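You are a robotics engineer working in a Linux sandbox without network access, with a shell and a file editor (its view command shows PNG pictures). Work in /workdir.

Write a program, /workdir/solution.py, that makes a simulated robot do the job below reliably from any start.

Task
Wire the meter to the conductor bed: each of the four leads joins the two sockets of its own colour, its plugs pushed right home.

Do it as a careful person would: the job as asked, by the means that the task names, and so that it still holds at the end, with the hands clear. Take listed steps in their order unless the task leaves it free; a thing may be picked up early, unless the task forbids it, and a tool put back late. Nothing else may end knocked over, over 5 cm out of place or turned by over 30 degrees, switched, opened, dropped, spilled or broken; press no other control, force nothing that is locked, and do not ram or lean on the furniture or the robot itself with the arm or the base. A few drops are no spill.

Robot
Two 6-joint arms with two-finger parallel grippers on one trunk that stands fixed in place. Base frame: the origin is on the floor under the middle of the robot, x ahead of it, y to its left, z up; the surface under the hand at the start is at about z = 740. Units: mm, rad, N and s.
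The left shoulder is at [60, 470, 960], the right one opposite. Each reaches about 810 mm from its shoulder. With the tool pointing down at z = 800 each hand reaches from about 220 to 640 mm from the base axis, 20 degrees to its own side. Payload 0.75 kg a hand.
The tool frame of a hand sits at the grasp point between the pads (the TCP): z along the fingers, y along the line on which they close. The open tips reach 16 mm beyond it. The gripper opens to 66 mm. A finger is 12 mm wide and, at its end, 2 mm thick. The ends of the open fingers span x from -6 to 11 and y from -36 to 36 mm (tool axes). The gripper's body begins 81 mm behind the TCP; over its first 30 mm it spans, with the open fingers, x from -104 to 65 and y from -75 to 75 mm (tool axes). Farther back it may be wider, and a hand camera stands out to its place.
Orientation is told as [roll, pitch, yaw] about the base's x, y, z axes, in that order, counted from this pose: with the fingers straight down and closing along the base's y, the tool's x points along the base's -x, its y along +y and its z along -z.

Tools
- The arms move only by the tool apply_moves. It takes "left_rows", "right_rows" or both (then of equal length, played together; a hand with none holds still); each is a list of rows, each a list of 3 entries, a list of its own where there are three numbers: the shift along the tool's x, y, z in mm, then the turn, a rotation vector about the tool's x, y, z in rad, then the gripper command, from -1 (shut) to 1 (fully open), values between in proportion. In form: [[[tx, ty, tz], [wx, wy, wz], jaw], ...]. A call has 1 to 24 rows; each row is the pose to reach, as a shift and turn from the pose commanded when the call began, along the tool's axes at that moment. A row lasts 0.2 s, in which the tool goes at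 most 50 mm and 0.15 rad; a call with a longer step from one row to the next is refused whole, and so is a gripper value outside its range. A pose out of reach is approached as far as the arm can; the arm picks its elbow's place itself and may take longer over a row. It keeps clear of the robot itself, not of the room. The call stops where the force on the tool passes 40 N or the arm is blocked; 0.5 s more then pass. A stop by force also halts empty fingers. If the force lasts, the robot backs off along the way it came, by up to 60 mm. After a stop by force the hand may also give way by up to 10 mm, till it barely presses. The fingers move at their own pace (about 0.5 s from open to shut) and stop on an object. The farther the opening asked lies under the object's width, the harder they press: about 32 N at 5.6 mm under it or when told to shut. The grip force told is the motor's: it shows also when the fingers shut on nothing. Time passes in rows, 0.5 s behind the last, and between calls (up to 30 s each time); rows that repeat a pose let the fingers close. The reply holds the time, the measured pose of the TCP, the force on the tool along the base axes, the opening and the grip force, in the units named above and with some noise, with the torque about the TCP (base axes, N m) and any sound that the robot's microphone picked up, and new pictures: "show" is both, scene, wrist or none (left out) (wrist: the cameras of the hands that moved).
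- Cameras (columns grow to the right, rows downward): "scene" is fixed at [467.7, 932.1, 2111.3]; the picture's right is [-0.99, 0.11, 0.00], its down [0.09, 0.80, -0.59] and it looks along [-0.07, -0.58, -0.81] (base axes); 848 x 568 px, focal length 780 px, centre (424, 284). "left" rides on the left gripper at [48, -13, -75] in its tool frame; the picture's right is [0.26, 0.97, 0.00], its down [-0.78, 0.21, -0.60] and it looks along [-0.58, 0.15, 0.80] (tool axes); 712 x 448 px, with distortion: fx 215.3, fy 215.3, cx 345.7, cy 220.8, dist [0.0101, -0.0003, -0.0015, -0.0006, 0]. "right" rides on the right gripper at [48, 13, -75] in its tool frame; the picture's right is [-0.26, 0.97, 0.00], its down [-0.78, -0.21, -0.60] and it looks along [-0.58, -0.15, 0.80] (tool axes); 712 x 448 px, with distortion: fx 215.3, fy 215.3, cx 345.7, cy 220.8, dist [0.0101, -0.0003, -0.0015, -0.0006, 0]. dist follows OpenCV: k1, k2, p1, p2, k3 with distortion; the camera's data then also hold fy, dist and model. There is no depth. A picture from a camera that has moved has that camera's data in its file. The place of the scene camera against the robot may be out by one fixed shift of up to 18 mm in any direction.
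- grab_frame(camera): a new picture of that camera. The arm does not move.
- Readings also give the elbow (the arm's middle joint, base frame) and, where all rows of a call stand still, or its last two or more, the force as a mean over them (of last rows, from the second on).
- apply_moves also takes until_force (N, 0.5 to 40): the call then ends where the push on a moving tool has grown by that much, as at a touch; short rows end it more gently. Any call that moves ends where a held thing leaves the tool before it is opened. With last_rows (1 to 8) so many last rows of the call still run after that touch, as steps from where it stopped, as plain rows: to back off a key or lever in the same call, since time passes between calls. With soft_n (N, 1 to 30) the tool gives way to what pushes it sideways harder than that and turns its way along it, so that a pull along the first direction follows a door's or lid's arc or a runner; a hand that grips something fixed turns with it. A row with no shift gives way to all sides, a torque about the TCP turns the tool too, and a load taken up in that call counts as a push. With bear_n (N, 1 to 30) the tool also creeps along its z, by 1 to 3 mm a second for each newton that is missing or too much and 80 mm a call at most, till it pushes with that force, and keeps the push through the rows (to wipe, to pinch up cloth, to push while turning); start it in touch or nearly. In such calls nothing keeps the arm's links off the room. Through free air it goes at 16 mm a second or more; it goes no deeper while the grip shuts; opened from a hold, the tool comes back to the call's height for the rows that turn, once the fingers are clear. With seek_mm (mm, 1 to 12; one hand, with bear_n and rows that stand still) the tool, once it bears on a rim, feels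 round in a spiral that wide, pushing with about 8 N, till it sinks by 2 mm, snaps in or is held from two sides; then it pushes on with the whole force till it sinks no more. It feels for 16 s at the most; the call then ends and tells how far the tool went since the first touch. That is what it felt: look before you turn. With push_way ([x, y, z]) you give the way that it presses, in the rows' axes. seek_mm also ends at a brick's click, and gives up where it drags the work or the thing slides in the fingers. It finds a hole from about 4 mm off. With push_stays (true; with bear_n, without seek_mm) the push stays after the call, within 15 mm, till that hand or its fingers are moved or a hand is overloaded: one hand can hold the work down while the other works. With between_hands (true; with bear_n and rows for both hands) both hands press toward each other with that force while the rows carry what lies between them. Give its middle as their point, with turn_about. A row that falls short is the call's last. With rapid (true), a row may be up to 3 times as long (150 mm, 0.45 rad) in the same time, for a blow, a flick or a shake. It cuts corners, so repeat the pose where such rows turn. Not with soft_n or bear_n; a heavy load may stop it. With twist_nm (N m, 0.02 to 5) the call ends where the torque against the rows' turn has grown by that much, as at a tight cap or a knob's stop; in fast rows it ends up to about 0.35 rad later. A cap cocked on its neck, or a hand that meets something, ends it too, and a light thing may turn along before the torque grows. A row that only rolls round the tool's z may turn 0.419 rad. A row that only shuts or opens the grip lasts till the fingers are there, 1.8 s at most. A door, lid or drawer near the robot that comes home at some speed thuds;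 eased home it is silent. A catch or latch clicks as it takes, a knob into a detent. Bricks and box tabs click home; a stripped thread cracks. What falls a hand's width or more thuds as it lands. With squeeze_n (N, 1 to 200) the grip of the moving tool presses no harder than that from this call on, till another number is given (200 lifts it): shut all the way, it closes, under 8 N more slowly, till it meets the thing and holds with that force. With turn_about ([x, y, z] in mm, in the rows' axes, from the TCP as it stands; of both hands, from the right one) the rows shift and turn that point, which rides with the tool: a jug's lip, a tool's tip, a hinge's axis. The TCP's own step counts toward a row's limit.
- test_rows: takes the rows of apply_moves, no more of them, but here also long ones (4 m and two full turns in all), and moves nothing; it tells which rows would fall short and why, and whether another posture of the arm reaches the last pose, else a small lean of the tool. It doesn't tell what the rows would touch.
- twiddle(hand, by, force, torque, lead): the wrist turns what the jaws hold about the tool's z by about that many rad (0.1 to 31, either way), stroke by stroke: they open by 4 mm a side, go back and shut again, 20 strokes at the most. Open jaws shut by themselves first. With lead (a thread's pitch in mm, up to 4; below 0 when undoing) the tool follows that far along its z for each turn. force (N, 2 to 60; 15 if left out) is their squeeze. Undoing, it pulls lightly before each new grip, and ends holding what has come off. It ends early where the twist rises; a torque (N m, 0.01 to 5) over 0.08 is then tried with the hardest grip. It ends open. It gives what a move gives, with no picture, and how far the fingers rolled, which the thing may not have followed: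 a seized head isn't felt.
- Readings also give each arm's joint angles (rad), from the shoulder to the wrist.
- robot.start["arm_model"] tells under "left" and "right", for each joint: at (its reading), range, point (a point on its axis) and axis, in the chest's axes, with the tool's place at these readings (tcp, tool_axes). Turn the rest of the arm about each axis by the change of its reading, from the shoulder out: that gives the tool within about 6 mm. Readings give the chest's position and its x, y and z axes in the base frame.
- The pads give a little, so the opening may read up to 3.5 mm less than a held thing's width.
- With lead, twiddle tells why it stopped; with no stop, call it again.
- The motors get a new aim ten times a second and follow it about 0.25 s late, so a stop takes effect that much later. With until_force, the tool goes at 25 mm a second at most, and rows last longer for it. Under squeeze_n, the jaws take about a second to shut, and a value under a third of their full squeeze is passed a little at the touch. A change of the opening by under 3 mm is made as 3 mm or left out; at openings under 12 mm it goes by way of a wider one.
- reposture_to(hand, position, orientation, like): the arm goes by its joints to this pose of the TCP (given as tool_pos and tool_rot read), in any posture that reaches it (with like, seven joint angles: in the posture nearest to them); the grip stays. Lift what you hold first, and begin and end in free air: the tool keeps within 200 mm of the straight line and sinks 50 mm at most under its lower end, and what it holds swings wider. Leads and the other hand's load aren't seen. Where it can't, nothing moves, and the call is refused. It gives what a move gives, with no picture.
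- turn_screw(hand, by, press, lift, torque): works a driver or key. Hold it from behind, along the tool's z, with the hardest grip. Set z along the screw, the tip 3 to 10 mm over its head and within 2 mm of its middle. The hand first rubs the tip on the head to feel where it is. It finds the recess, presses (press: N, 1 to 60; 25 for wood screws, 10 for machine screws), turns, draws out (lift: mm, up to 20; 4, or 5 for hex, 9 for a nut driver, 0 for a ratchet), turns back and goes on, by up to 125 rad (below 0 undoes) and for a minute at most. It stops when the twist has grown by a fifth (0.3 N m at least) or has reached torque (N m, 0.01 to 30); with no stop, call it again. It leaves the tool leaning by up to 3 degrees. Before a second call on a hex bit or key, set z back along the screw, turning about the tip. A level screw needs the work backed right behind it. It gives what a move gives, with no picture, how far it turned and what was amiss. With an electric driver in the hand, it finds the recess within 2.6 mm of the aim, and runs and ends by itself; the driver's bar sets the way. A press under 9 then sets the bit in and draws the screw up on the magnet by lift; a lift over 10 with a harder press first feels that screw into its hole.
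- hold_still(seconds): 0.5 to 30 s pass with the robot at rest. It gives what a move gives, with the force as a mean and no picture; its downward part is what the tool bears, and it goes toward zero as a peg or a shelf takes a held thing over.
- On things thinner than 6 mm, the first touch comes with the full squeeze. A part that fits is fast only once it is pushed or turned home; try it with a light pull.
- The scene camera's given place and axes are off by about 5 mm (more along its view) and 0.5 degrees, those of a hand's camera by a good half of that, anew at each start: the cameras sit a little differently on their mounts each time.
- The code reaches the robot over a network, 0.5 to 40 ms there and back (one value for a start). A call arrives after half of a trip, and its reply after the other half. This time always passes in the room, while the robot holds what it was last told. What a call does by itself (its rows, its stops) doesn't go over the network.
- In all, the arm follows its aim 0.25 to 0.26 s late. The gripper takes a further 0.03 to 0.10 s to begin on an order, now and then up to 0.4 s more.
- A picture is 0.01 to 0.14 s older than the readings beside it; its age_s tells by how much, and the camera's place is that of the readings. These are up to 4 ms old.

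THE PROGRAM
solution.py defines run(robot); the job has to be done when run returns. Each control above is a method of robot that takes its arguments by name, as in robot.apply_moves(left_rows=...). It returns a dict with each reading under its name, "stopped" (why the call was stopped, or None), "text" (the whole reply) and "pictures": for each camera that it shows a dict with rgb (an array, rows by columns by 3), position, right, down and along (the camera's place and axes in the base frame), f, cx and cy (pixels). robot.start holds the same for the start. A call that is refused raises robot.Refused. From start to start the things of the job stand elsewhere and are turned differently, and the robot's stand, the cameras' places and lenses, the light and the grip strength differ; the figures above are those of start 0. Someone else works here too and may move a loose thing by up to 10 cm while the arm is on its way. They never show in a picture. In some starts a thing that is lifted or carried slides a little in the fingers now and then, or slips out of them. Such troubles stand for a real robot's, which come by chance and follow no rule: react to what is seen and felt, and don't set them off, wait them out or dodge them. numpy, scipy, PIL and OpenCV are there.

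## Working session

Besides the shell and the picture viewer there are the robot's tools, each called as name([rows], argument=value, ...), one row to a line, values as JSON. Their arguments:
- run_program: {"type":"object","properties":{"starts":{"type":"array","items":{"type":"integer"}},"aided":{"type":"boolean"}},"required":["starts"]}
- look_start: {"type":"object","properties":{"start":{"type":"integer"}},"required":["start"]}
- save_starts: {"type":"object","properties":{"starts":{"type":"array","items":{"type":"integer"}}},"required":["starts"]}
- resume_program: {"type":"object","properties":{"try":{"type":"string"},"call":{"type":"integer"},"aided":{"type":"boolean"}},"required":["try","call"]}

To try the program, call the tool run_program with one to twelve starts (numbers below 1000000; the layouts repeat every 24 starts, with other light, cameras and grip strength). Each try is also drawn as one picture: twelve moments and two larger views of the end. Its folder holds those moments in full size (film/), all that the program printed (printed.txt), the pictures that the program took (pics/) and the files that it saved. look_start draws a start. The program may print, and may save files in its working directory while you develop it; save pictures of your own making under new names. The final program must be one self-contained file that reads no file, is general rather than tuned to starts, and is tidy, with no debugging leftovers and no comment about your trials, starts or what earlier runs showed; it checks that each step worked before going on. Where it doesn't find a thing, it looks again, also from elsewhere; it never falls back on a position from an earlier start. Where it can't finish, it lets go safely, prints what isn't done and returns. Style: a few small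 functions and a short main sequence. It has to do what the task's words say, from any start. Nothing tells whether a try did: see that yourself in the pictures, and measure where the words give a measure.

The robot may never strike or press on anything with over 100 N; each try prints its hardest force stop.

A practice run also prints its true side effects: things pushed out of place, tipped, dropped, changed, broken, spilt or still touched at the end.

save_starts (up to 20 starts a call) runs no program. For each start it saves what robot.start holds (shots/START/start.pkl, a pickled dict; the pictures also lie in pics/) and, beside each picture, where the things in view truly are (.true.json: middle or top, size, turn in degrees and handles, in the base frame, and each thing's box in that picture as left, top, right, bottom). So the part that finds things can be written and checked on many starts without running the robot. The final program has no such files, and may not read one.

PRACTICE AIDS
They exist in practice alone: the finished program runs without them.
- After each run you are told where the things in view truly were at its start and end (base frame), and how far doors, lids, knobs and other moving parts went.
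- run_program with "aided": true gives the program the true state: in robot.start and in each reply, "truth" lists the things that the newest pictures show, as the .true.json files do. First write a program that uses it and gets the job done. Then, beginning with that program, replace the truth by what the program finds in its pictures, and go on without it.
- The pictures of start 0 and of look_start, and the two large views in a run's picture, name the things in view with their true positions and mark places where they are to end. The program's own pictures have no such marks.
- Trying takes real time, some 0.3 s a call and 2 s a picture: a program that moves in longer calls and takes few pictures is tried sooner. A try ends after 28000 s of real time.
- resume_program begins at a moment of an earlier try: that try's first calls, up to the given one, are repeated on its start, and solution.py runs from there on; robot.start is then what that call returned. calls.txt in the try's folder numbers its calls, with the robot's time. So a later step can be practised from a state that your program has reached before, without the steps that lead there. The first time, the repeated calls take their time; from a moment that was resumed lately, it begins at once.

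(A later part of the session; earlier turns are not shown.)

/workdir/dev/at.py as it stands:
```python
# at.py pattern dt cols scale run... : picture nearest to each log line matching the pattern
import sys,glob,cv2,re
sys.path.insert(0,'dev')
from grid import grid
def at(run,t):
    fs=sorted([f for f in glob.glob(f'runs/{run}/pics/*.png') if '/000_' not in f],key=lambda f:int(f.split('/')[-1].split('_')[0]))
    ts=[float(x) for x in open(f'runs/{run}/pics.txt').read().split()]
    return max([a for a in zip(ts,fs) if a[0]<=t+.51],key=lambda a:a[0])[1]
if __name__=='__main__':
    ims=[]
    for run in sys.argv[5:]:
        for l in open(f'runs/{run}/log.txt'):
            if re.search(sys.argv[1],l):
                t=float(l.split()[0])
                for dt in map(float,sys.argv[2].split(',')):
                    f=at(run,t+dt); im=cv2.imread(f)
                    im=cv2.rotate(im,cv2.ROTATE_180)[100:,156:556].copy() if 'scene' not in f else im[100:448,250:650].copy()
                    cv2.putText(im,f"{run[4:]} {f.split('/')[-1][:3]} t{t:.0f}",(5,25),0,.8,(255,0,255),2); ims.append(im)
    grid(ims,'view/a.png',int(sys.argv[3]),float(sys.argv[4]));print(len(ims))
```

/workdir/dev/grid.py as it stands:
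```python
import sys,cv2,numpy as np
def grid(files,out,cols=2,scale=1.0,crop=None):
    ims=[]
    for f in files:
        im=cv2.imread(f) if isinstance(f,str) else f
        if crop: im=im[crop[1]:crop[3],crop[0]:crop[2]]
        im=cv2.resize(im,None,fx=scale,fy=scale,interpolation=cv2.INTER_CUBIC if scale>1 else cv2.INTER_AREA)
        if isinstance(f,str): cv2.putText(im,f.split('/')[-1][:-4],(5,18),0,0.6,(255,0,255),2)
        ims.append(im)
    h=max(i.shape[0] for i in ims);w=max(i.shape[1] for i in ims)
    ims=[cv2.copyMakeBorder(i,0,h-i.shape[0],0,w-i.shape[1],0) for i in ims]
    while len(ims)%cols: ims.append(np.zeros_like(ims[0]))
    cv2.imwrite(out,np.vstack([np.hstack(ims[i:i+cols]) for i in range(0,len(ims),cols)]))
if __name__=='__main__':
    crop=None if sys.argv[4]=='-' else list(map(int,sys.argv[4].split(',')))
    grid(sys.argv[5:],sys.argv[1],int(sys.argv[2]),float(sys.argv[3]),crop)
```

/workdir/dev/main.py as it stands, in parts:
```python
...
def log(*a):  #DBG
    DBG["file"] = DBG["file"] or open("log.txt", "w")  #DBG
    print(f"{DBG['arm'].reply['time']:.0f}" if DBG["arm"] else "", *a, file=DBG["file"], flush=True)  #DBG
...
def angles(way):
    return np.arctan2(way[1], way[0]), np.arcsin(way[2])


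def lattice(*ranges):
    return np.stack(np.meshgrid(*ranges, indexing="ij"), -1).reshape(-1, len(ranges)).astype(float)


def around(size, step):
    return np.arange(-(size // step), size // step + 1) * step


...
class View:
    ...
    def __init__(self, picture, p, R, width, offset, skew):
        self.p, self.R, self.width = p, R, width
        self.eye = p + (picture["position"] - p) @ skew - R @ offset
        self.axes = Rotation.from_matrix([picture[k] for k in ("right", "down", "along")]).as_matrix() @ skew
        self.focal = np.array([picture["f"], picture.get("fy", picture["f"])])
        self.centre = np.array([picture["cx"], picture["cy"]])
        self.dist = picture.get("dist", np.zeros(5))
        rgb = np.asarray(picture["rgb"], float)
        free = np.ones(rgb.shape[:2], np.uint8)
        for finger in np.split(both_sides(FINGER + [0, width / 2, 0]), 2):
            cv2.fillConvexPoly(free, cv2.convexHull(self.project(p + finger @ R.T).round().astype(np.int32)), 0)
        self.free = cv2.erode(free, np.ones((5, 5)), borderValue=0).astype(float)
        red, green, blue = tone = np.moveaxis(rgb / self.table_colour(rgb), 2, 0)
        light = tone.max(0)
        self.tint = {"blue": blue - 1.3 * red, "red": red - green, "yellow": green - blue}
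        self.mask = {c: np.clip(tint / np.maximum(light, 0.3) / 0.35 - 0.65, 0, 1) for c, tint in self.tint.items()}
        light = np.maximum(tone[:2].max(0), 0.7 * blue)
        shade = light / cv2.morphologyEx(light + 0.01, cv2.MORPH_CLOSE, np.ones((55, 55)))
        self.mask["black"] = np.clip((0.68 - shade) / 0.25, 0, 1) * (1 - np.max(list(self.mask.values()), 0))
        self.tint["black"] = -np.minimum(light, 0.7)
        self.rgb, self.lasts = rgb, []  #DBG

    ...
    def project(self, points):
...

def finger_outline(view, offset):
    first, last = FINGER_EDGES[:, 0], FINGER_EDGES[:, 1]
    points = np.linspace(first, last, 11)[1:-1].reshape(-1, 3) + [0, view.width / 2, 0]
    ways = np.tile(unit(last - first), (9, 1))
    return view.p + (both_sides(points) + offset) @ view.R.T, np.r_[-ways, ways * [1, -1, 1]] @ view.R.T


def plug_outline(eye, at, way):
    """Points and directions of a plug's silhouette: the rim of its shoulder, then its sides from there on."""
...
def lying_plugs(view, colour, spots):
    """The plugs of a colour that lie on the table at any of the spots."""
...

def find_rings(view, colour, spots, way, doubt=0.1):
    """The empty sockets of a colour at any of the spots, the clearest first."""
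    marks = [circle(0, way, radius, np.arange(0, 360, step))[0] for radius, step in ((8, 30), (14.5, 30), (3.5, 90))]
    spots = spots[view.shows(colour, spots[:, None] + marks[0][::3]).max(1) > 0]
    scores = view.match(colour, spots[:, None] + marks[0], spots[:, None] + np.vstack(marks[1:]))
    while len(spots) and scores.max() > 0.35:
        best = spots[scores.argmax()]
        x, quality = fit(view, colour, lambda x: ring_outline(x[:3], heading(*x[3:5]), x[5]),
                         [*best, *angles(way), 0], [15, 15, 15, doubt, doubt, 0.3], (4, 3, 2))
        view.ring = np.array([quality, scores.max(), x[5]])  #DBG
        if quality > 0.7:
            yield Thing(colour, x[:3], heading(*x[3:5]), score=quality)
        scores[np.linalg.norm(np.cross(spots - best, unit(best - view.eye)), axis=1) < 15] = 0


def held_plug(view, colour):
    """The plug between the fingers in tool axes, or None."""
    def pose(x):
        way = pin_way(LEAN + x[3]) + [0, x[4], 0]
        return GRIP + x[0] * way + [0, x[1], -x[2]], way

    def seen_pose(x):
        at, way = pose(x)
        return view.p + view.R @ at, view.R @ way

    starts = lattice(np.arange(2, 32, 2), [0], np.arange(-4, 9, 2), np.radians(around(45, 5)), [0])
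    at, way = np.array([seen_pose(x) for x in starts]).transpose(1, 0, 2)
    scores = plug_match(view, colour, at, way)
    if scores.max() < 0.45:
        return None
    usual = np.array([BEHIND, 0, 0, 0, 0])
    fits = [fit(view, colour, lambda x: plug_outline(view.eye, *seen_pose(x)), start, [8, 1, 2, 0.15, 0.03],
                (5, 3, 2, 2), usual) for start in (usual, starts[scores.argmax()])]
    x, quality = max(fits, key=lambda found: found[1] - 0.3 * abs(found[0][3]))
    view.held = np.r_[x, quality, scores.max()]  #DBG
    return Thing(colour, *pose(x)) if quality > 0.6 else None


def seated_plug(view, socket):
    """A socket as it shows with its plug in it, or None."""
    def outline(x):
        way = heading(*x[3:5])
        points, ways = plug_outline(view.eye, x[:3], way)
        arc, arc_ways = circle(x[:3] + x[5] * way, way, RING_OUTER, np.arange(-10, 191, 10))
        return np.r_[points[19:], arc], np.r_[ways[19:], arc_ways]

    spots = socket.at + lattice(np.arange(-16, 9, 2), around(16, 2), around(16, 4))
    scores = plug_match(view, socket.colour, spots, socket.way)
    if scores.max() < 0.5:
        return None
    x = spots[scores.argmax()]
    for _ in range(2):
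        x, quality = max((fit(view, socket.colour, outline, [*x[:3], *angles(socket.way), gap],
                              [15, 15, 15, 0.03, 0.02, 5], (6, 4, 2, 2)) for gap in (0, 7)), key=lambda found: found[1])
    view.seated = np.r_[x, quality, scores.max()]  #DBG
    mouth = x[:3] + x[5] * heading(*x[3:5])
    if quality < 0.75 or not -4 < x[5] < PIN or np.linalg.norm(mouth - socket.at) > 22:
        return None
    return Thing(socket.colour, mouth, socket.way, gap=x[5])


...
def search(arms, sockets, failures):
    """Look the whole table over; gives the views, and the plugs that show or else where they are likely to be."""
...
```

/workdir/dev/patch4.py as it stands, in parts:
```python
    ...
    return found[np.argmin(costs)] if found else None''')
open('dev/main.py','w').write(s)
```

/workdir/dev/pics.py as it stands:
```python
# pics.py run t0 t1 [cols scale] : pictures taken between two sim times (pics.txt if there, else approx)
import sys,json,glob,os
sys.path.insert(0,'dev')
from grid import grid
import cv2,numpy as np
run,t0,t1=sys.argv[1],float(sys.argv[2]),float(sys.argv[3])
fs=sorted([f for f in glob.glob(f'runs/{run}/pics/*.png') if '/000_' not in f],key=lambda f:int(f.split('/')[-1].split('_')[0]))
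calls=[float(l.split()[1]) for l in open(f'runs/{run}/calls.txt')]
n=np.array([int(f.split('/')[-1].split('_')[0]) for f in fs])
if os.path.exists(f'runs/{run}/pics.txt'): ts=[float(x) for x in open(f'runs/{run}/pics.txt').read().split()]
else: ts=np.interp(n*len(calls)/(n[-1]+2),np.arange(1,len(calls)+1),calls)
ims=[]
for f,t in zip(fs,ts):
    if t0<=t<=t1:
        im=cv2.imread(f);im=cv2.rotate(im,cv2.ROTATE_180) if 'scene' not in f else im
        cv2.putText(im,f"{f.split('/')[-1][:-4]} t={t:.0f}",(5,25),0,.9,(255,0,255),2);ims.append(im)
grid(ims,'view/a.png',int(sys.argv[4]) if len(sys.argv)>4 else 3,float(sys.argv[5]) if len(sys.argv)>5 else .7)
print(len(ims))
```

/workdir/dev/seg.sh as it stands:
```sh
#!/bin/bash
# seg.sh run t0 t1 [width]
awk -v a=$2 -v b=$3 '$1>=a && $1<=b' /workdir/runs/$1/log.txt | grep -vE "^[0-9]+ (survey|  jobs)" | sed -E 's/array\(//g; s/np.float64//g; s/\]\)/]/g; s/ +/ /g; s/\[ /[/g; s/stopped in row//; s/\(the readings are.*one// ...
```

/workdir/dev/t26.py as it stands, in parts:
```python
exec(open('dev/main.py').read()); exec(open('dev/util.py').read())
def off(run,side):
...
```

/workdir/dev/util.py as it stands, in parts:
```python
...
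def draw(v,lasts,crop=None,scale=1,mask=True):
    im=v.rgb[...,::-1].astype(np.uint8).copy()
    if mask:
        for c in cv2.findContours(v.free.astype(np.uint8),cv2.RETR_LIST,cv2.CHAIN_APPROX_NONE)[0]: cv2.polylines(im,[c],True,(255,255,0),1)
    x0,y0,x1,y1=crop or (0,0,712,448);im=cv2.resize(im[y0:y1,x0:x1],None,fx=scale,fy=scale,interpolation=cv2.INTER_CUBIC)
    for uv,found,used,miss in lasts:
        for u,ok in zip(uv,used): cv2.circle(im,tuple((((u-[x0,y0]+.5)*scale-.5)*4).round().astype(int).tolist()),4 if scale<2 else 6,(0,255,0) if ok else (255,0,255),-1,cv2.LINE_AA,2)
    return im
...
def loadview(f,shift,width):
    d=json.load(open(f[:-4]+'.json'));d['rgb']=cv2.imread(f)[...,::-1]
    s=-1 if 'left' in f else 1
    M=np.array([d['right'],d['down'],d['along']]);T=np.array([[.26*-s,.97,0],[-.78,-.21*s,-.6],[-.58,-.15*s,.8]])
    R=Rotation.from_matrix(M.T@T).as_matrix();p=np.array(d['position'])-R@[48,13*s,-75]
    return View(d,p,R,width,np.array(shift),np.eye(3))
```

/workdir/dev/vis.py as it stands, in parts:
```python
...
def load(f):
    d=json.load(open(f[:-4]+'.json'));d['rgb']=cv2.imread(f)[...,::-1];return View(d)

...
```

```bash
cd /workdir && dev/seg.sh 024_start10 966 1112 200 | grep -v STATE | cut -c1-200; python3 dev/pics.py 024_start10 960 1112 7 .33
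```

```text
994 hidden black [483.8 -114.28 746.2 ] [0.26 0.97 0. ] 246
1008 inspect right black [523.78 -317.74 787.9 ] seated [509.12 -312.21 808.69 -0.07 0.01 -1.18 0.27 0.61] ring ([524.24, -318.53, 789.09], [1. , -0. , 0.03], [1. , 1. , -0.06]) 
1010 inspect right blue [522.53 -218.69 787.84] seated [519.98 -218.23 787.16 -0. -0. 0.9 0.98 0.99] ring None ([517.0, -230.0, 782.0], 90, -87.0)
1013 inspect right black [521.52 -63.26 786.11] seated [518.5 -64.05 787.21 -0.02 0. 2.52 0.9 0.84] ring None ([517.0, -75.0, 782.0], 90, -91.0)
1015 inspect right blue [524.97 -20.76 783.43] seated [517.53 -14.67 786.99 -0.03 -0. 0.75 1. 0.98] ring None ([517.0, -25.0, 782.0], 90, -90.0)
1025 inspect left yellow [520.76 32.74 786.94] seated [523.68 29.66 783.37 0.04 0. 1.72 0.98 0.98] ring None ([517.0, 25.0, 782.0], 90, -90.0)
1027 inspect left red [524.65 76.44 784.07] seated [522.47 78.96 784. 0.02 0. 1.23 0.98 0.99] ring None ([517.0, 75.0, 782.0], 90, 92.0)
1029 inspect left yellow [523.98 231.2 783.58] seated [522.47 233.79 783.43 0.04 0. 1.64 0.96 0.96] ring None ([517.0, 230.0, 782.0], 90, 95.0)
1032 inspect left red [523.31 331.89 784.21] seated [554.66 341.38 761.79 -0.03 0. 7.16 0.53 0.84] ring None ([517.0, 330.0, 782.0], 90, -87.0)
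1034 inspect left red [523.31 331.89 784.21] seated [523.23 334.49 783.92 0.04 -0. 0.2 0.76 0.85] ring None ([517.0, 330.0, 782.0], 90, -88.0)
1039 STOP  6 (left hand): the force on the tool passed its limit at 40 N  [405.4 193.4 901.5]
1041 STOP  8 (left hand): the force on the tool passed its limit at 47 N  [353.1 305.3 934.6]
1052 STOP  5 (left hand): the force on the tool passed its limit at 45 N  [348.9 308.9 929. ]
1054 STOP  8 (left hand): the arm was blocked [365.4 236.6 913. ]
1056 STOP  8 (left hand): the arm was blocked [436.4 178.5 907.5]
1060 STOP  8 (left hand): the force on the tool passed its limit at 44 N  [316.1 282.4 957.5]
1068 JOB right black [450.34 -44.25 746.2 ] -> [523.2 -318.59 787.46]
1079 again 60 [([434.91, -35.66, 747.62], 113, [0.85, 0.91, 0.19])] ([444.0, -47.0, 746.0], 90, 20.0)
1079 grip 74.87 [22. -10.] room -7 0.19
1079 HEMMED
1084 piece 28 [(69, [466.29, -126.83, 746.2 ], [0.61, 0.79, 0. ], [0.88, 0. ], (0.38))]
1090 again 24 [([449.96, -132.29, 746.2 ], 45, [0.98, 0. ]), ([425.92, -156.33, 746.2 ], -135, [0.98, 0. ]), ([456.29, -122.83, 746.2 ], 53, [0.9, 0. ]), ([435.59, -149.8 , 746.2 ], -128, [0.9, 0. ])]
1091 again 24 [([458.44, -113.59, 746.2 ], 60, [0.99, 0. ]), ([441.44, -143.03, 746.2 ], -120, [0.99, 0. ]), ([449.96, -132.29, 746.2 ], 45, [0.96, 0. ]), ([425.92, -156.33, 746.2 ], -135, [0.96, 0. ]
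1092 down 2.5 [0.52 -0.54 0.36] [0.0, -0.4, 11.9]
1094 shut [6.02 -4.84 0.26] 2.4
1094 tug [434.91 -35.66 747.62] [441.98 -138.86 757.64] 103.93 [273.47 -57.6 843.93] [273.47 -74.35 765.64]
1101 tugged 2.4 ([378.0, -41.0, 747.0], 90, 100.0)
1110 JOB right black [405.98 -42.7 746.2 ] -> [523.2 -318.59 787.46]
41
```

View /workdir/view/a.png

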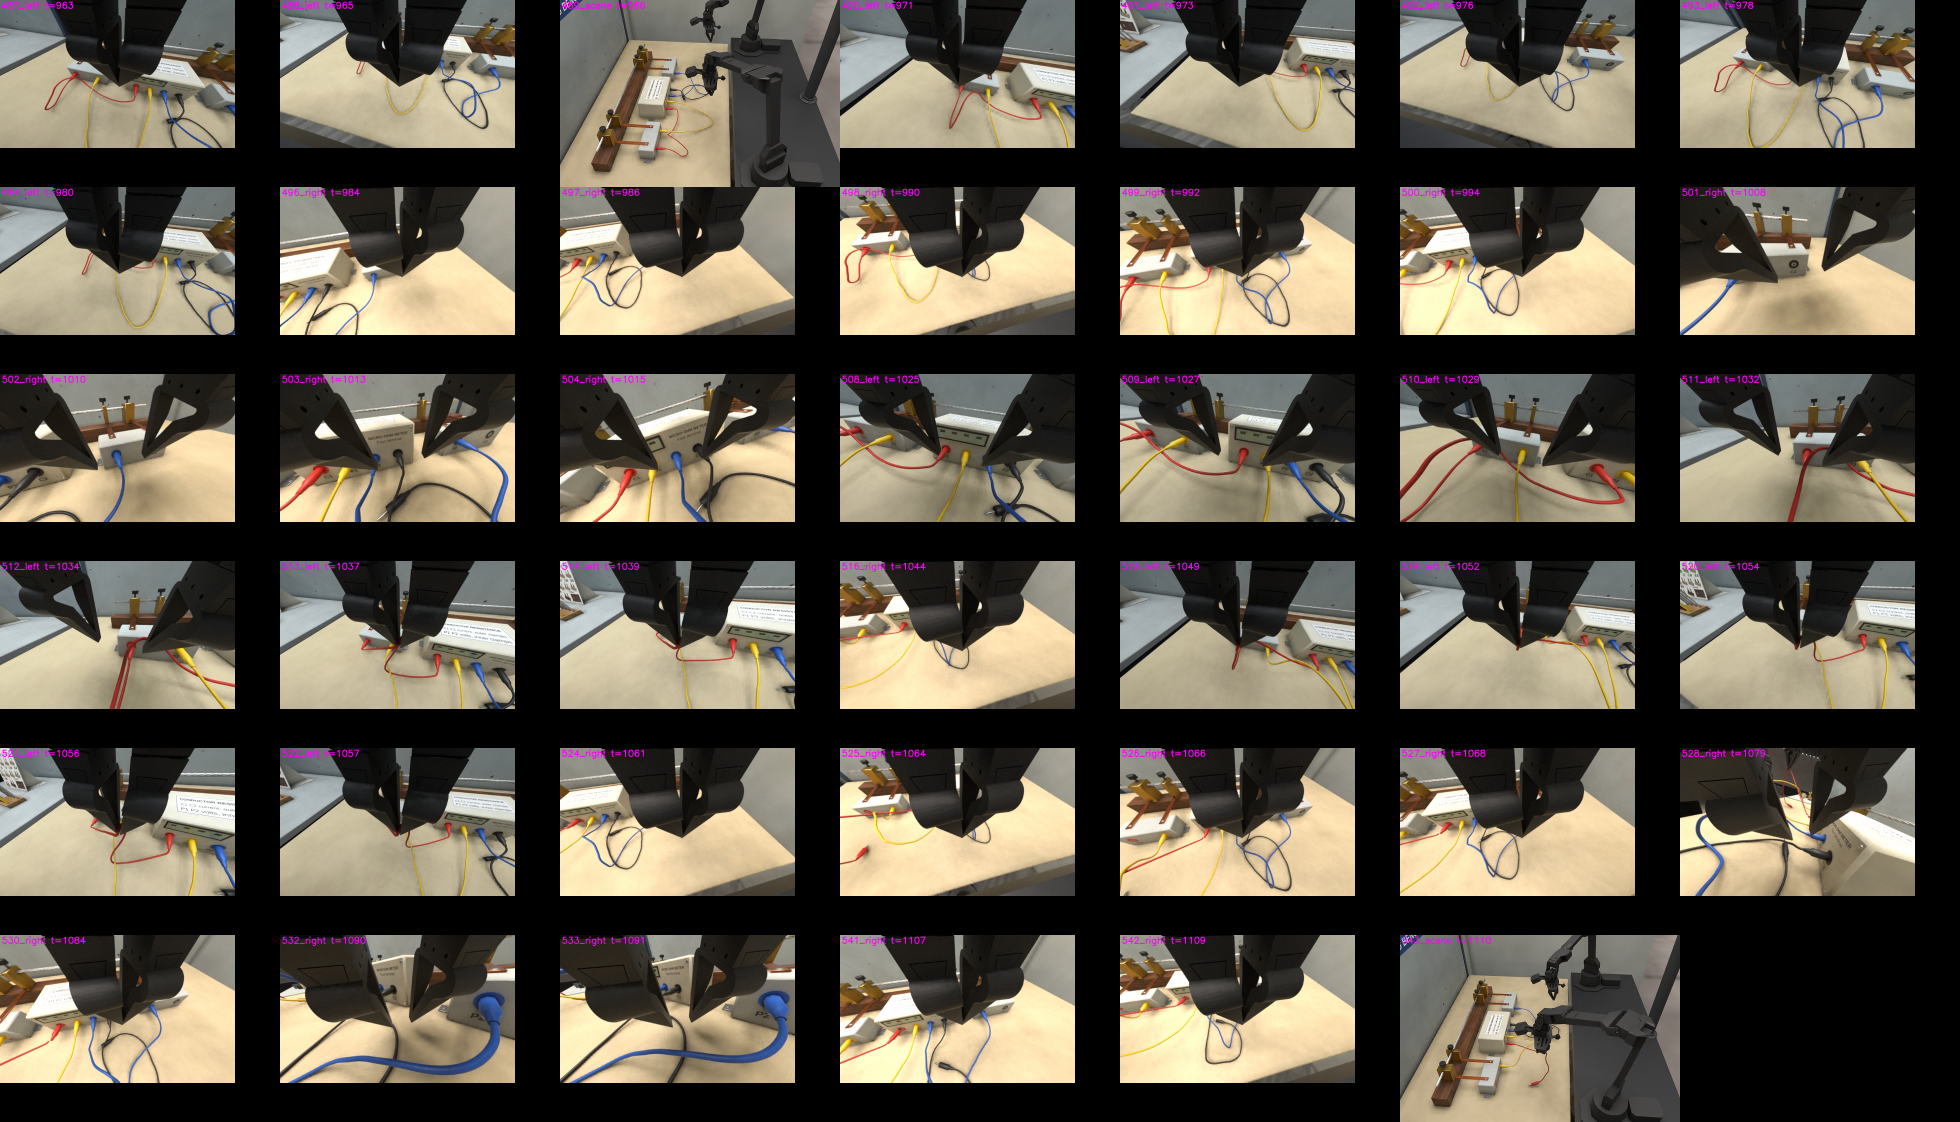

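```bash
cd /workdir && cat > dev/t27.py <<'E'
# t27.py colour run:t ... : redo lying_plugs on the picture at that time
exec(open('dev/main.py').read()); exec(open('dev/util.py').read())
from at import at
def off(run,side):
    for l in open(f'runs/{run}/log.txt'):
        w=l.replace('[',' ').replace(']',' ').split()
        if w[1]==side: return np.array(w[2:5],float)
ims=[]
for a in sys.argv[2:]:
    run,t=a.split(':');f=at(run,float(t))
    v=loadview(f,off(run,'left' if 'left' in f else 'right'),26)
    spots=np.r_[v.p[:2],746]+lattice(around(70,2),around(70,2),[0])
    ps=lying_plugs(v,sys.argv[1],spots)
    print(a,f[-14:],[(p.at.round(),int(np.degrees(angles(p.way)[0])),p.dbg) for p in ps])
    L=[(v.project(plug_outline(v.eye,p.at,p.way)[0]),0,np.ones(47,bool),0) for p in ps]
    ims.append(cv2.rotate(draw(v,L,(230,70,490,330),2),cv2.ROTATE_180))
grid(ims,'view/a.png',4,.85)
E
python3 dev/t27.py black 024_start10:197 024_start10:199 024_start10:550 024_start10:556 024_start10:557 024_start10:560 024_start10:599 024_start10:607 | sed 's/array//g'
```

```text
024_start10:197 /114_right.png [(([424., -51., 747.]), 128, ([0.74, 0.85, 0.  ])), (([380., -80., 742.]), 128, ([0.98, 0.81, 0.  ]))]
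024_start10:199 /115_right.png [(([423., -50., 744.]), 129, ([0.74, 0.98, 0.  ])), (([381., -80., 744.]), 128, ([0.97, 0.72, 0.  ]))]
024_start10:550 s/316_left.png [(([426., -39., 754.]), 127, ([0.55, 0.8 , 1.5 ]))]
024_start10:556 s/318_left.png []
024_start10:557 s/319_left.png []
024_start10:560 s/320_left.png [(([428., -42., 748.]), 126, ([0.81, 0.92, 0.48]))]
024_start10:599 /339_right.png [(([433., -37., 750.]), 130, ([0.83, 0.76, 1.5 ]))]
024_start10:607 /341_right.png []
```

View /workdir/view/a.png

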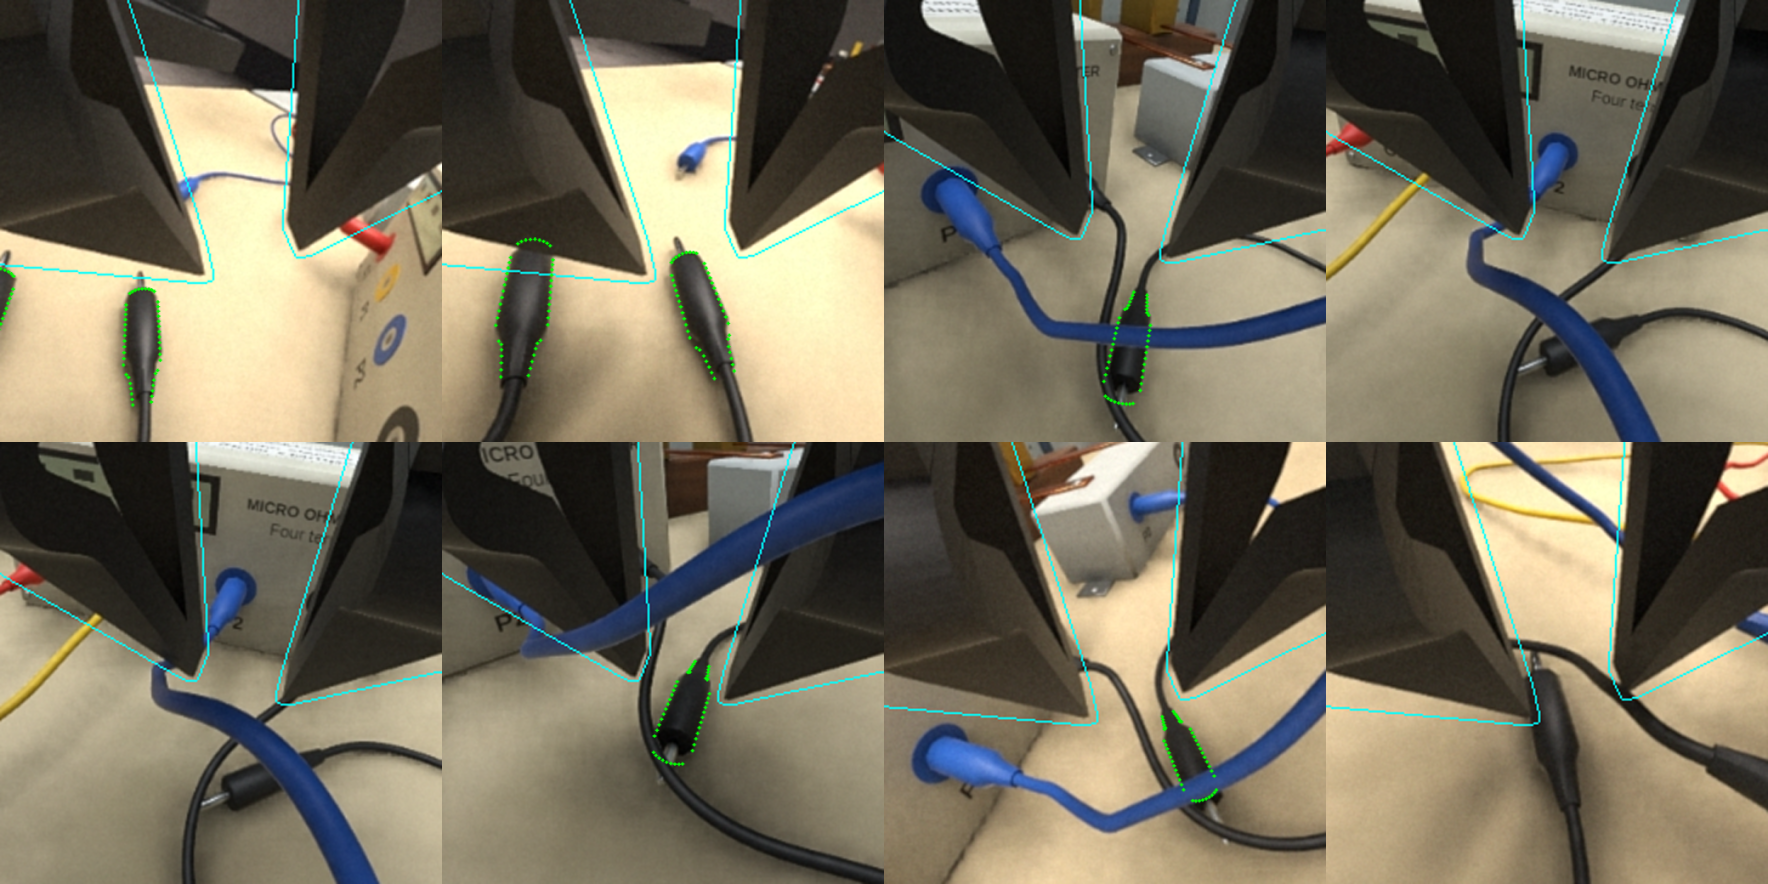

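```bash
cd /workdir && cat > dev/b1.py <<'E'
# collect close frames of lying plugs: (file, offset, colour, truth centre)
import sys,re,glob,pickle,numpy as np
sys.path.insert(0,'dev')
from at import at
out=[]
for d in sorted(glob.glob('runs/02[34]_*')):
    run=d[5:];off={};col=None;hem=False;seen=set()
    for l in open(d+'/log.txt'):
        w=l.replace('[',' ').replace(']',' ').split()
        if len(w)<2: continue
        if w[1] in('left','right'): off[w[1]]=np.array(w[2:5],float)
        if w[1]=='JOB': col=w[3];hem=False
        if w[1]=='HEMMED': hem=True
        if w[1]=='again' and not hem and w[2]!='130':
            m=re.search(r'\(\[([-\d.]+), ([-\d.]+), ([-\d.]+)\], \d+, [-\d.None]+\)$',l.strip())
            if not m: continue
            c=np.array(m.groups(),float);key=(col,w[2],*(c//15))
            if key in seen: continue
            seen.add(key)
            f=at(run,float(w[0]))
            if 'scene' in f: continue
            out.append((f,off['left' if 'left' in f else 'right'],col,c))
pickle.dump(out,open('dev/frames.pkl','wb'));print(len(out),sum(o[2]=='black' for o in out))
E
python3 dev/b1.py
cat > dev/b2.py <<'E'
import sys,pickle
src=open('dev/main.py').read()
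V={'base':[],
'log':[('-np.minimum(light, 0.7)','-0.35 * np.log(np.clip(light, 0.05, 0.7))')],
}
exec(open('dev/variants.py').read()) if len(sys.argv)>3 else 0
for a,b in V[sys.argv[1]]: assert a in src,a; src=src.replace(a,b)
exec(src); exec(open('dev/util.py').read())
res=[];ims=[]
for f,off,col,c in pickle.load(open('dev/frames.pkl','rb')):
    if (col=='black')!=(sys.argv[2]=='black'): continue
    v=loadview(f,off,26)
    spots=np.r_[c[:2],746]+lattice(around(44,2),around(44,2),[0])
    ps=lying_plugs(v,col,spots)
    p=min(ps,key=lambda p:np.linalg.norm((p.at-8*p.way-c)[:2]),default=None)
    ok=p is not None and np.linalg.norm((p.at-8*p.way-c)[:2])<26
    res.append(p.dbg[0] if ok else 0)
    if res[-1]<0.72:
        L=[(v.project(plug_outline(v.eye,p.at,p.way)[0]),0,np.ones(47,bool),0) for p in ps]
        im=cv2.rotate(draw(v,L,(250,80,470,330),2),cv2.ROTATE_180);cv2.putText(im,f"{f[5:].replace('/pics','').replace('start','')[:-9]} {res[-1]:.2f}",(5,25),0,.9,(255,0,255),2);ims.append(im)
        m=cv2.resize(np.uint8(255*v.mask[col])[80:330,250:470],None,fx=2,fy=2)
        ims.append(cv2.rotate(cv2.cvtColor(m,cv2.COLOR_GRAY2BGR),cv2.ROTATE_180))
res=np.array(res);print(sys.argv[1],len(res),'missed',(res==0).sum(),'<.7',(res<.7).sum(),'<.8',(res<.8).sum(),'<.9',(res<.9).sum(),'mean',res.mean().round(3))
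grid(ims[:40],f'view/b_{sys.argv[1]}.png',8,.5)
E
(python3 dev/b2.py base black & python3 dev/b2.py log black; wait)
```

```text
503 123
log 123 missed 1 <.7 3 <.8 8 <.9 30 mean 0.93
base 123 missed 1 <.7 8 <.8 17 <.9 47 mean 0.898
```

```bash
cd /workdir && cat > dev/variants.py <<'E'
V['log2']=[('-np.minimum(light, 0.7)','-0.35 * np.log(np.clip(light, 0.05, 0.55))')]
V['inv']=[('-np.minimum(light, 0.7)','0.15 / np.clip(light+0.05, 0.05, 0.8)')]
E
(python3 dev/b2.py log2 black x & python3 dev/b2.py inv black x; wait); python3 dev/b2.py base col
```

```text
inv 123 missed 0 <.7 2 <.8 6 <.9 31 mean 0.935
log2 123 missed 1 <.7 2 <.8 5 <.9 30 mean 0.929
base 380 missed 5 <.7 9 <.8 17 <.9 36 mean 0.958
```

View /workdir/view/b_log.png

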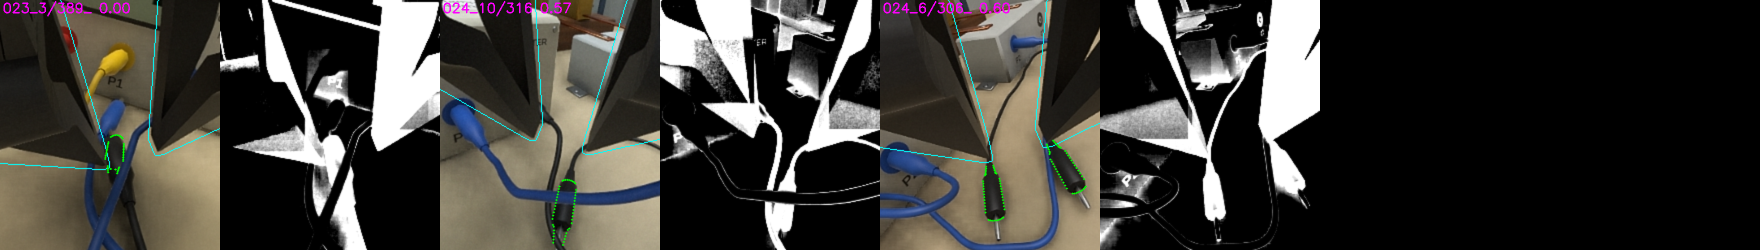

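```bash
cd /workdir && cat > dev/b3.py <<'E'
import sys,pickle,glob,re
src0=open('dev/main.py').read()
mods={}
for k,new in (('base','-np.minimum(light, 0.7)'),('log','-0.35 * np.log(np.clip(light, 0.05, 0.7))')):
    g={};exec(src0.replace('-np.minimum(light, 0.7)',new),g);exec(open('dev/util.py').read(),g);mods[k]=g
from at import at
import numpy as np
D={'held':[],'ring':[],'seat':[],'fing':[]}
for d in sorted(glob.glob('runs/024_*')):
    run=d[5:];off={};col=None
    for l in open(d+'/log.txt'):
        w=l.replace('[',' ').replace(']',' ').split()
        if len(w)<2: continue
        if w[1] in('left','right'):
            off[w[1]]=np.array(w[2:5],float);r=[]
            for g in mods.values():
                v=g['loadview'](f'{d}/pics/000_{w[1]}.png',np.zeros(3),66)
                x,q=max((g['fit'](v,'black',lambda x:g['finger_outline'](v,x),s,[10,10,10],(20,12,6,3,2),np.zeros(3),masked=False) for s in [np.zeros(3),[-5,0,6],[5,0,-6]]),key=lambda f:f[1]);r.append(np.r_[x,q])
            D['fing'].append(r)
        if w[1]=='JOB': col=w[3]
        kind=None
        if w[1]=='held' and col=='black' and w[2]!='None': kind='held'
        if w[1]=='sight' and col=='black' and w[5]!='None': kind='ring';a=np.array(w[5:8],float)
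        if w[1]=='inspect' and w[3]=='black' and 'ring None' in l: kind='seat';a=np.array(w[4:7],float)
        if not kind: continue
        f=at(run,float(w[0]));r=[]
        if 'scene' in f: continue
        for g in mods.values():
            v=g['loadview'](f,off['left' if 'left' in f else 'right'],66 if kind=='seat' else 12.8)
            if kind=='held': g['held_plug'](v,'black');r.append(getattr(v,'held',np.zeros(7))[:6])
            if kind=='ring':
                x=next(g['find_rings'](v,'black',a+g['lattice']([0],g['around'](14,1.5),g['around'](14,1.5)),g['heading'](0),.1 if w[2]=='45' else .005),None);r.append(np.r_[x.at,x.way[1:],x.score] if x else np.zeros(6))
            if kind=='seat':
                g['seated_plug'](v,g['Thing']('black',a,g['heading'](0)));r.append(getattr(v,'seated',np.zeros(8))[:7])
        D[kind].append(r)
np.set_printoptions(precision=3,suppress=True)
for k,v in D.items():
    v=np.array(v);ok=(v[:,:,-1]>.6).all(1);d=v[ok,1]-v[ok,0]
    print(k,len(v),'good',(v[:,:,-1]>.75).sum(0),'q',v[:,:,-1].mean(0),'diff',np.median(d,0),'sd',d.std(0))
E
python3 dev/b3.py
```

```text
held 59 good [54 55] q [0.859 0.873] diff [ 0.875 -0.069 -0.696  0.009  0.002  0.   ] sd [0.263 0.093 0.398 0.012 0.004 0.053]
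ring 63 good [61 61] q [0.975 0.975] diff [ 0.188 -0.017 -0.08   0.    -0.     0.   ] sd [0.499 0.095 0.194 0.003 0.004 0.003]
seat 56 good [52 52] q [0.912 0.906] diff [ 2.184 -0.317 -1.898  0.001  0.001  0.435  0.   ] sd [0.77  0.185 0.668 0.001 0.004 2.785 0.046]
fing 24 good [22 23] q [0.914 0.914] diff [ 0.056  0.    -0.318  0.   ] sd [0.029 0.018 0.082 0.032]
```

```bash
cd /workdir && cat > dev/state.sh <<'E'
#!/bin/bash
awk -v a=${2:-0} -v b=${3:-9999} '$1>=a && $1<=b' /workdir/runs/$1/log.txt | grep STATE | sed "s/[(',]//g; s/ 746)/;/g; s/ 782)/*;/g; s/STATE//" | cut -c1-200
E
chmod +x dev/state.sh; dev/state.sh 024_start3 1000; dev/seg.sh 024_start3 1149 1192 210 | grep -vE "STATE|again"; dev/seg.sh 024_start3 1290 1345 200 | grep -vE "STATE|again"
```

```text
1000  [blu 460 128; blu 502 172; red 400 93; red 517 75*; bla 517 -330*; bla 517 -75*; yel 517 25*; yel 386 -41;]
1052  [blu 460 128; blu 502 172; red 517 330*; red 517 75*; bla 517 -330*; bla 517 -75*; yel 517 25*; yel 388 -50;]
1112  [blu 460 128; blu 502 172; red 517 330*; red 517 75*; bla 517 -330*; bla 517 -75*; yel 517 25*; yel 517 230*;]
1149  [blu 308 211; blu 497 181; red 428 319 748) red 517 75*; bla 517 -330*; bla 517 -75*; yel 517 25*; yel 351 405;]
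1192  [blu 492 -43; blu 520 191; red 400 272 748) red 517 75*; bla 517 -330*; bla 517 -75*; yel 517 25*; yel 371 225 747)]
1216  [blu 492 -43; blu 520 191; red 400 272 748) red 517 75*; bla 517 -330*; bla 517 -75*; yel 517 25*; yel 371 225 747)]
1252  [blu 470 -23; blu 416 17 747) red 356 221 747) red 517 75*; bla 517 -330*; bla 517 -75*; yel 517 25*; yel 370 204 747)]
1304  [blu 474 -46; blu 517 -230*; red 356 221 747) red 517 75*; bla 517 -330*; bla 517 -75*; yel 517 25*; yel 369 202 747)]
1375  [blu 417 -82 747) blu 517 -230*; red 356 204 747) red 517 75*; bla 517 -330*; bla 517 -75*; yel 517 25*; yel 363 168 747)]
1430  [blu 469 20; blu 517 -230*; red 403 313; red 516 75*; bla 517 -330*; bla 517 -75*; yel 517 25*; yel 368 243 747)]
1149 JOB left blue [308.66 190.84 746.2 ] -> [520.75 -18.32 788.77]
1154 grip 10.0 [22. -10.] room 50 0.17
1158 down 2.5 [2.09 0.51 1.12] [-4.6, 5.1, 18.5]
1159 shut [3.39 1.91 0.02] 11.6
1162 held [14.56 0.56 -2.21 -0.02 0.01 0.96 0.81] 11.6 0.0
1167 sight 45 0 ring [521.13 -24.24 786.13] [-0. 0. -0.01] [0.7 0.44 -0.1 ] tip-ring [-44.7 5.92 2.9 ] [-0. 0.06 0.11] ([452.0, -22.0, 786.0], 93, 110.0)
1167 held [14.4 -0.12 -3.51 -0.06 -0. 1. 0.83] 11.6
1168 sight 20 0 ring [521.2 -24.71 788.14] [0. -0. -0.] [1. 0.58 -0.11] tip-ring [-20.46 0.78 -1.46] [-0. 0.07 0.11] ([475.0, -25.0, 784.0], 90, 89.0)
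1176 enter [0. -0.5] [-0.12 -0.57 0.34] [5.35 2.34 0.11] [5.79 2.24 -0.57] [6.3 1.77 -1.24] [-13.8, -3.6, 4.0] ([501.0, -25.0, 784.0], 91, 99.0)
1177 press 22 0 [492.9 -19.3 800.2] [-29.1, 14.2, 2.9] None ([501.0, -25.0, 784.0], 91, 100.0)
1178 STOP  2 (left hand): the force on the tool passed its limit at 40 N  [492.5 -19.8 798.2]
1182 SETBACK the plug has fallen out
1192 JOB right blue [504.6 -72.99 746.2 ] -> [521.91 -222.18 786.77]
1292 press 22 3 [496.3 -222.3 798.4] [-20.5, -0.5, 1.3] None ([511.0, -230.0, 781.0], 92, -115.0)
1294 press 25 3 [501.4 -222.7 800. ] [-16.6, 0.5, 0.7] snap ([516.0, -230.0, 782.0], 90, -84.0)
1298 home True ([517.0, -230.0, 782.0], 90, -87.0)
1302 inspect right blue [519.89 -220.09 785.89] seated [519.14 -222.93 787.78 0.01 -0. 2.27 0.96 0.99] ring None ([517.0, -230.0, 782.0], 90, -87.0)
1305 inspect right black [522.46 -322.98 786.73] seated [522.89 -322.22 787.43 0.01 0. -0.47 0.92 0.83] ring None ([517.0, -330.0, 782.0], 89, 84.0)
1308 inspect right blue [521.41 -222.91 787.77] seated [519.73 -222.83 787.68 0.01 -0.01 1.85 0.96 1. ] ring None ([517.0, -230.0, 782.0], 90, -87.0)
1310 inspect right black [522.5 -68.23 787.97] seated [519.16 -68.73 788.42 0.01 0. 3.23 0.94 0.85] ring None ([517.0, -75.0, 782.0], 90, -95.0)
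1312 inspect right blue [521.2 -24.69 788.14] seated None ring ([521.77, -19.31, 789.24], [1. , -0.02, 0. ], [1. , 1. , -0.05]) ([474.0, -46.0, 746.0], 90, -11.0)
1321 inspect left yellow [525.34 23.34 785.6 ] seated [522.39 22.55 783.78 -0.03 -0. 2.38 0.96 0.98] ring None ([517.0, 25.0, 782.0], 90, -91.0)
1323 inspect left red [521.66 74.77 783.73] seated [518.9 72.83 783.97 -0.02 -0.01 3.1 0.96 1. ] ring None ([517.0, 75.0, 782.0], 90, -99.0)
1326 inspect left yellow [523.32 229.78 783.6 ] seated None ring ([522.99, 229.33, 784.47], [1. , 0. , 0.03], [1. , 1. , -0.08]) ([369.0, 202.0, 747.0], 90, -19.0)
1328 inspect left red [522.19 329.93 784.99] seated [514.21 326.16 801.48 -0.04 -0. -1.39 0.16 0.52] ring ([522.06, 330.29, 784.27], [1. , 0. , 0.01], [1. , 1. , 0.03]) ([356.0, 221.0, 747.0], 86, 11.
1341 JOB right blue [479.54 -69.79 746.2 ] -> [521.59 -17.96 789.17]
```

```bash
cd /workdir && dev/seg.sh 024_start16 335 378 210 | grep -vE "STATE|again"; echo; dev/seg.sh 024_start13 600 676 210 | grep -vE "STATE|again"
```

```text
336 down 2.5 [0.44 -1.14 3.29] [3.1, -1.9, 12.0]
338 shut [0.94 -2.64 2.89] 12.0
341 held [15.84 -1.39 -3.31 0.05 0.01 1. 0.83] 12.0 0.0
350 sight 45 0 ring [526.73 78.71 784.39] [-0. -0. -0.02] [1. 0.72 -0.1 ] tip-ring [-46.2 -2.15 -1.39] [-0. 0.03 0.01] ([455.0, 75.0, 781.0], 92, 93.0)
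350 held [16.24 -0.32 -3.76 0.04 -0. 0.96 0.85] 12.0
351 sight 20 0 ring [527.61 78.56 783.59] [0. 0. 0.] [0.94 0.65 -0.03] tip-ring [-22.05 0.76 2.44] [-0. 0.05 0.01] ([480.0, 77.0, 784.0], 91, 90.0)
359 enter [0. -0.5] [0.45 -0.01 -0.54] [2.29 -0.67 -0.43] [6.45 -0.57 2.07] [7.6 -1.24 2.52] [-21.7, 7.8, 0.8] ([509.0, 76.0, 783.0], 86, 81.0)
360 press 22 0 [498.2 78.7 799.6] [-27.4, 10.2, 1.5] None ([510.0, 75.0, 783.0], 86, 83.0)
362 press 25 0 [498.7 78.6 799.7] [-28.2, 7.9, 2.2] None ([510.0, 75.0, 783.0], 85, 84.0)
364 press 28 0 [502.4 78.6 800.2] [-29.6, 12.6, -1.2] None ([510.0, 75.0, 784.0], 85, 84.0)
368 SETBACK the plug has fallen out
378 JOB right yellow [246.43 12.13 746.2 ] -> [525.68 27.7 783.31]

600 sight 45 0 ring [511.83 -66.47 786.65] [-0. -0. 0.01] [1. 0.72 0.01] tip-ring [-43.65 4.37 1.77] [0. 0.02 0.02] ([454.0, -71.0, 785.0], 88, 67.0)
600 held [16.98 -0.57 -0.32 -0.05 0.05 0.92 0.75] 11.5
601 sight 20 0 ring [512.66 -66.15 787.02] [0. 0. -0.] [1. 0.6 -0.02] tip-ring [-21.29 0.37 -1.04] [0. 0.01 0.02] ([476.0, -76.0, 784.0], 86, 56.0)
609 enter [0. -0.5] [1.31 -0.04 -0.84] [5.16 -2.94 -0.43] [5.55 -3.78 -0.74] [5.84 -4.01 -0.77] [-17.0, 0.3, 3.7] ([501.0, -78.0, 784.0], 85, 48.0)
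613 sight 45 0 ring [511.27 -66.1 787.25] [-0. -0.01 0.01] [1. 0.6 0. ] tip-ring [-43.73 1.13 -0.54] [0. 0.01 0.02] ([452.0, -75.0, 784.0], 86, 59.0)
613 held [17.28 -0.4 -0.06 -0.06 0.04 0.84 0.77] 11.5
615 sight 20 0 ring [512.38 -65.37 786.09] [0. 0. -0.] [1. 0.6 0.01] tip-ring [-20.83 -0.06 -0.06] [0. -0.01 0.01] ([476.0, -76.0, 784.0], 86, 57.0)
622 enter [0. -1.5] [-0.4 0.54 -1.34] [5.67 -4.18 -0.44] [5.75 -5.14 -0.59] [6.02 -5.45 -0.7 ] [-23.9, -7.9, 2.8] ([501.0, -79.0, 783.0], 86, 52.0)
624 press 22 0 [482.2 -71.4 795.7] [-31.2, -12.3, 3.2] None ([501.0, -79.0, 783.0], 85, 50.0)
625 press 25 0 [482.5 -71.3 795.7] [-29.5, -8.3, 4.3] None ([501.0, -79.0, 783.0], 85, 48.0)
626 STOP  4 (right hand): the force on the tool passed its limit at 40 N  [481.9 -68.8 795.8]
630 SETBACK the plug has fallen out
639 inspect right black [515.87 -319.92 785. ] seated [514.56 -319.81 784.74 -0.01 0. 0.67 0.94 0.84] ring None ([517.0, -330.0, 782.0], 90, 92.0)
642 inspect right blue [516.61 -218.97 786.61] seated [514.2 -220.31 786.31 -0.04 -0. 2.85 0.98 1. ] ring None ([517.0, -230.0, 782.0], 91, 89.0)
644 inspect right black [512.38 -65.37 786.1 ] seated [476.93 -56.97 824.24 0.03 0. 5.76 0.31 0.7 ] ring ([512.84, -64.01, 786.57], [1. , -0.01, -0.01], [1. , 0.99, 0.01]) ([499.0, -77.0, 747.0], 83, 26.0)
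646 inspect right blue [521.1 -30.97 787.9 ] seated [513.21 -13.86 788.28 -0.01 -0. 1.22 1. 0.98] ring None ([517.0, -25.0, 782.0], 90, 91.0)
655 inspect left yellow [517.7 33.16 792.19] seated [520.2 17.44 786.59 -0.02 0.01 1.46 1. 0.97] ring None ([517.0, 25.0, 782.0], 91, -93.0)
657 inspect left red [520.78 67.17 786.91] seated [519.92 66.67 786.99 -0.03 -0. 1.43 1. 1. ] ring None ([517.0, 75.0, 782.0], 91, 111.0)
660 inspect left yellow [522.11 221.1 785.52] seated [521.43 221.44 785.25 -0.02 0. 0.89 1. 0.99] ring None ([517.0, 230.0, 782.0], 90, 146.0)
662 inspect left red [524.2 322.76 787.22] seated [522.04 321.12 786.4 -0.02 -0. 0.32 0.98 1. ] ring None ([517.0, 330.0, 782.0], 90, -91.0)
676 JOB right black [511.82 -74.02 746.2 ] -> [513.21 -64.16 787.1 ]
```

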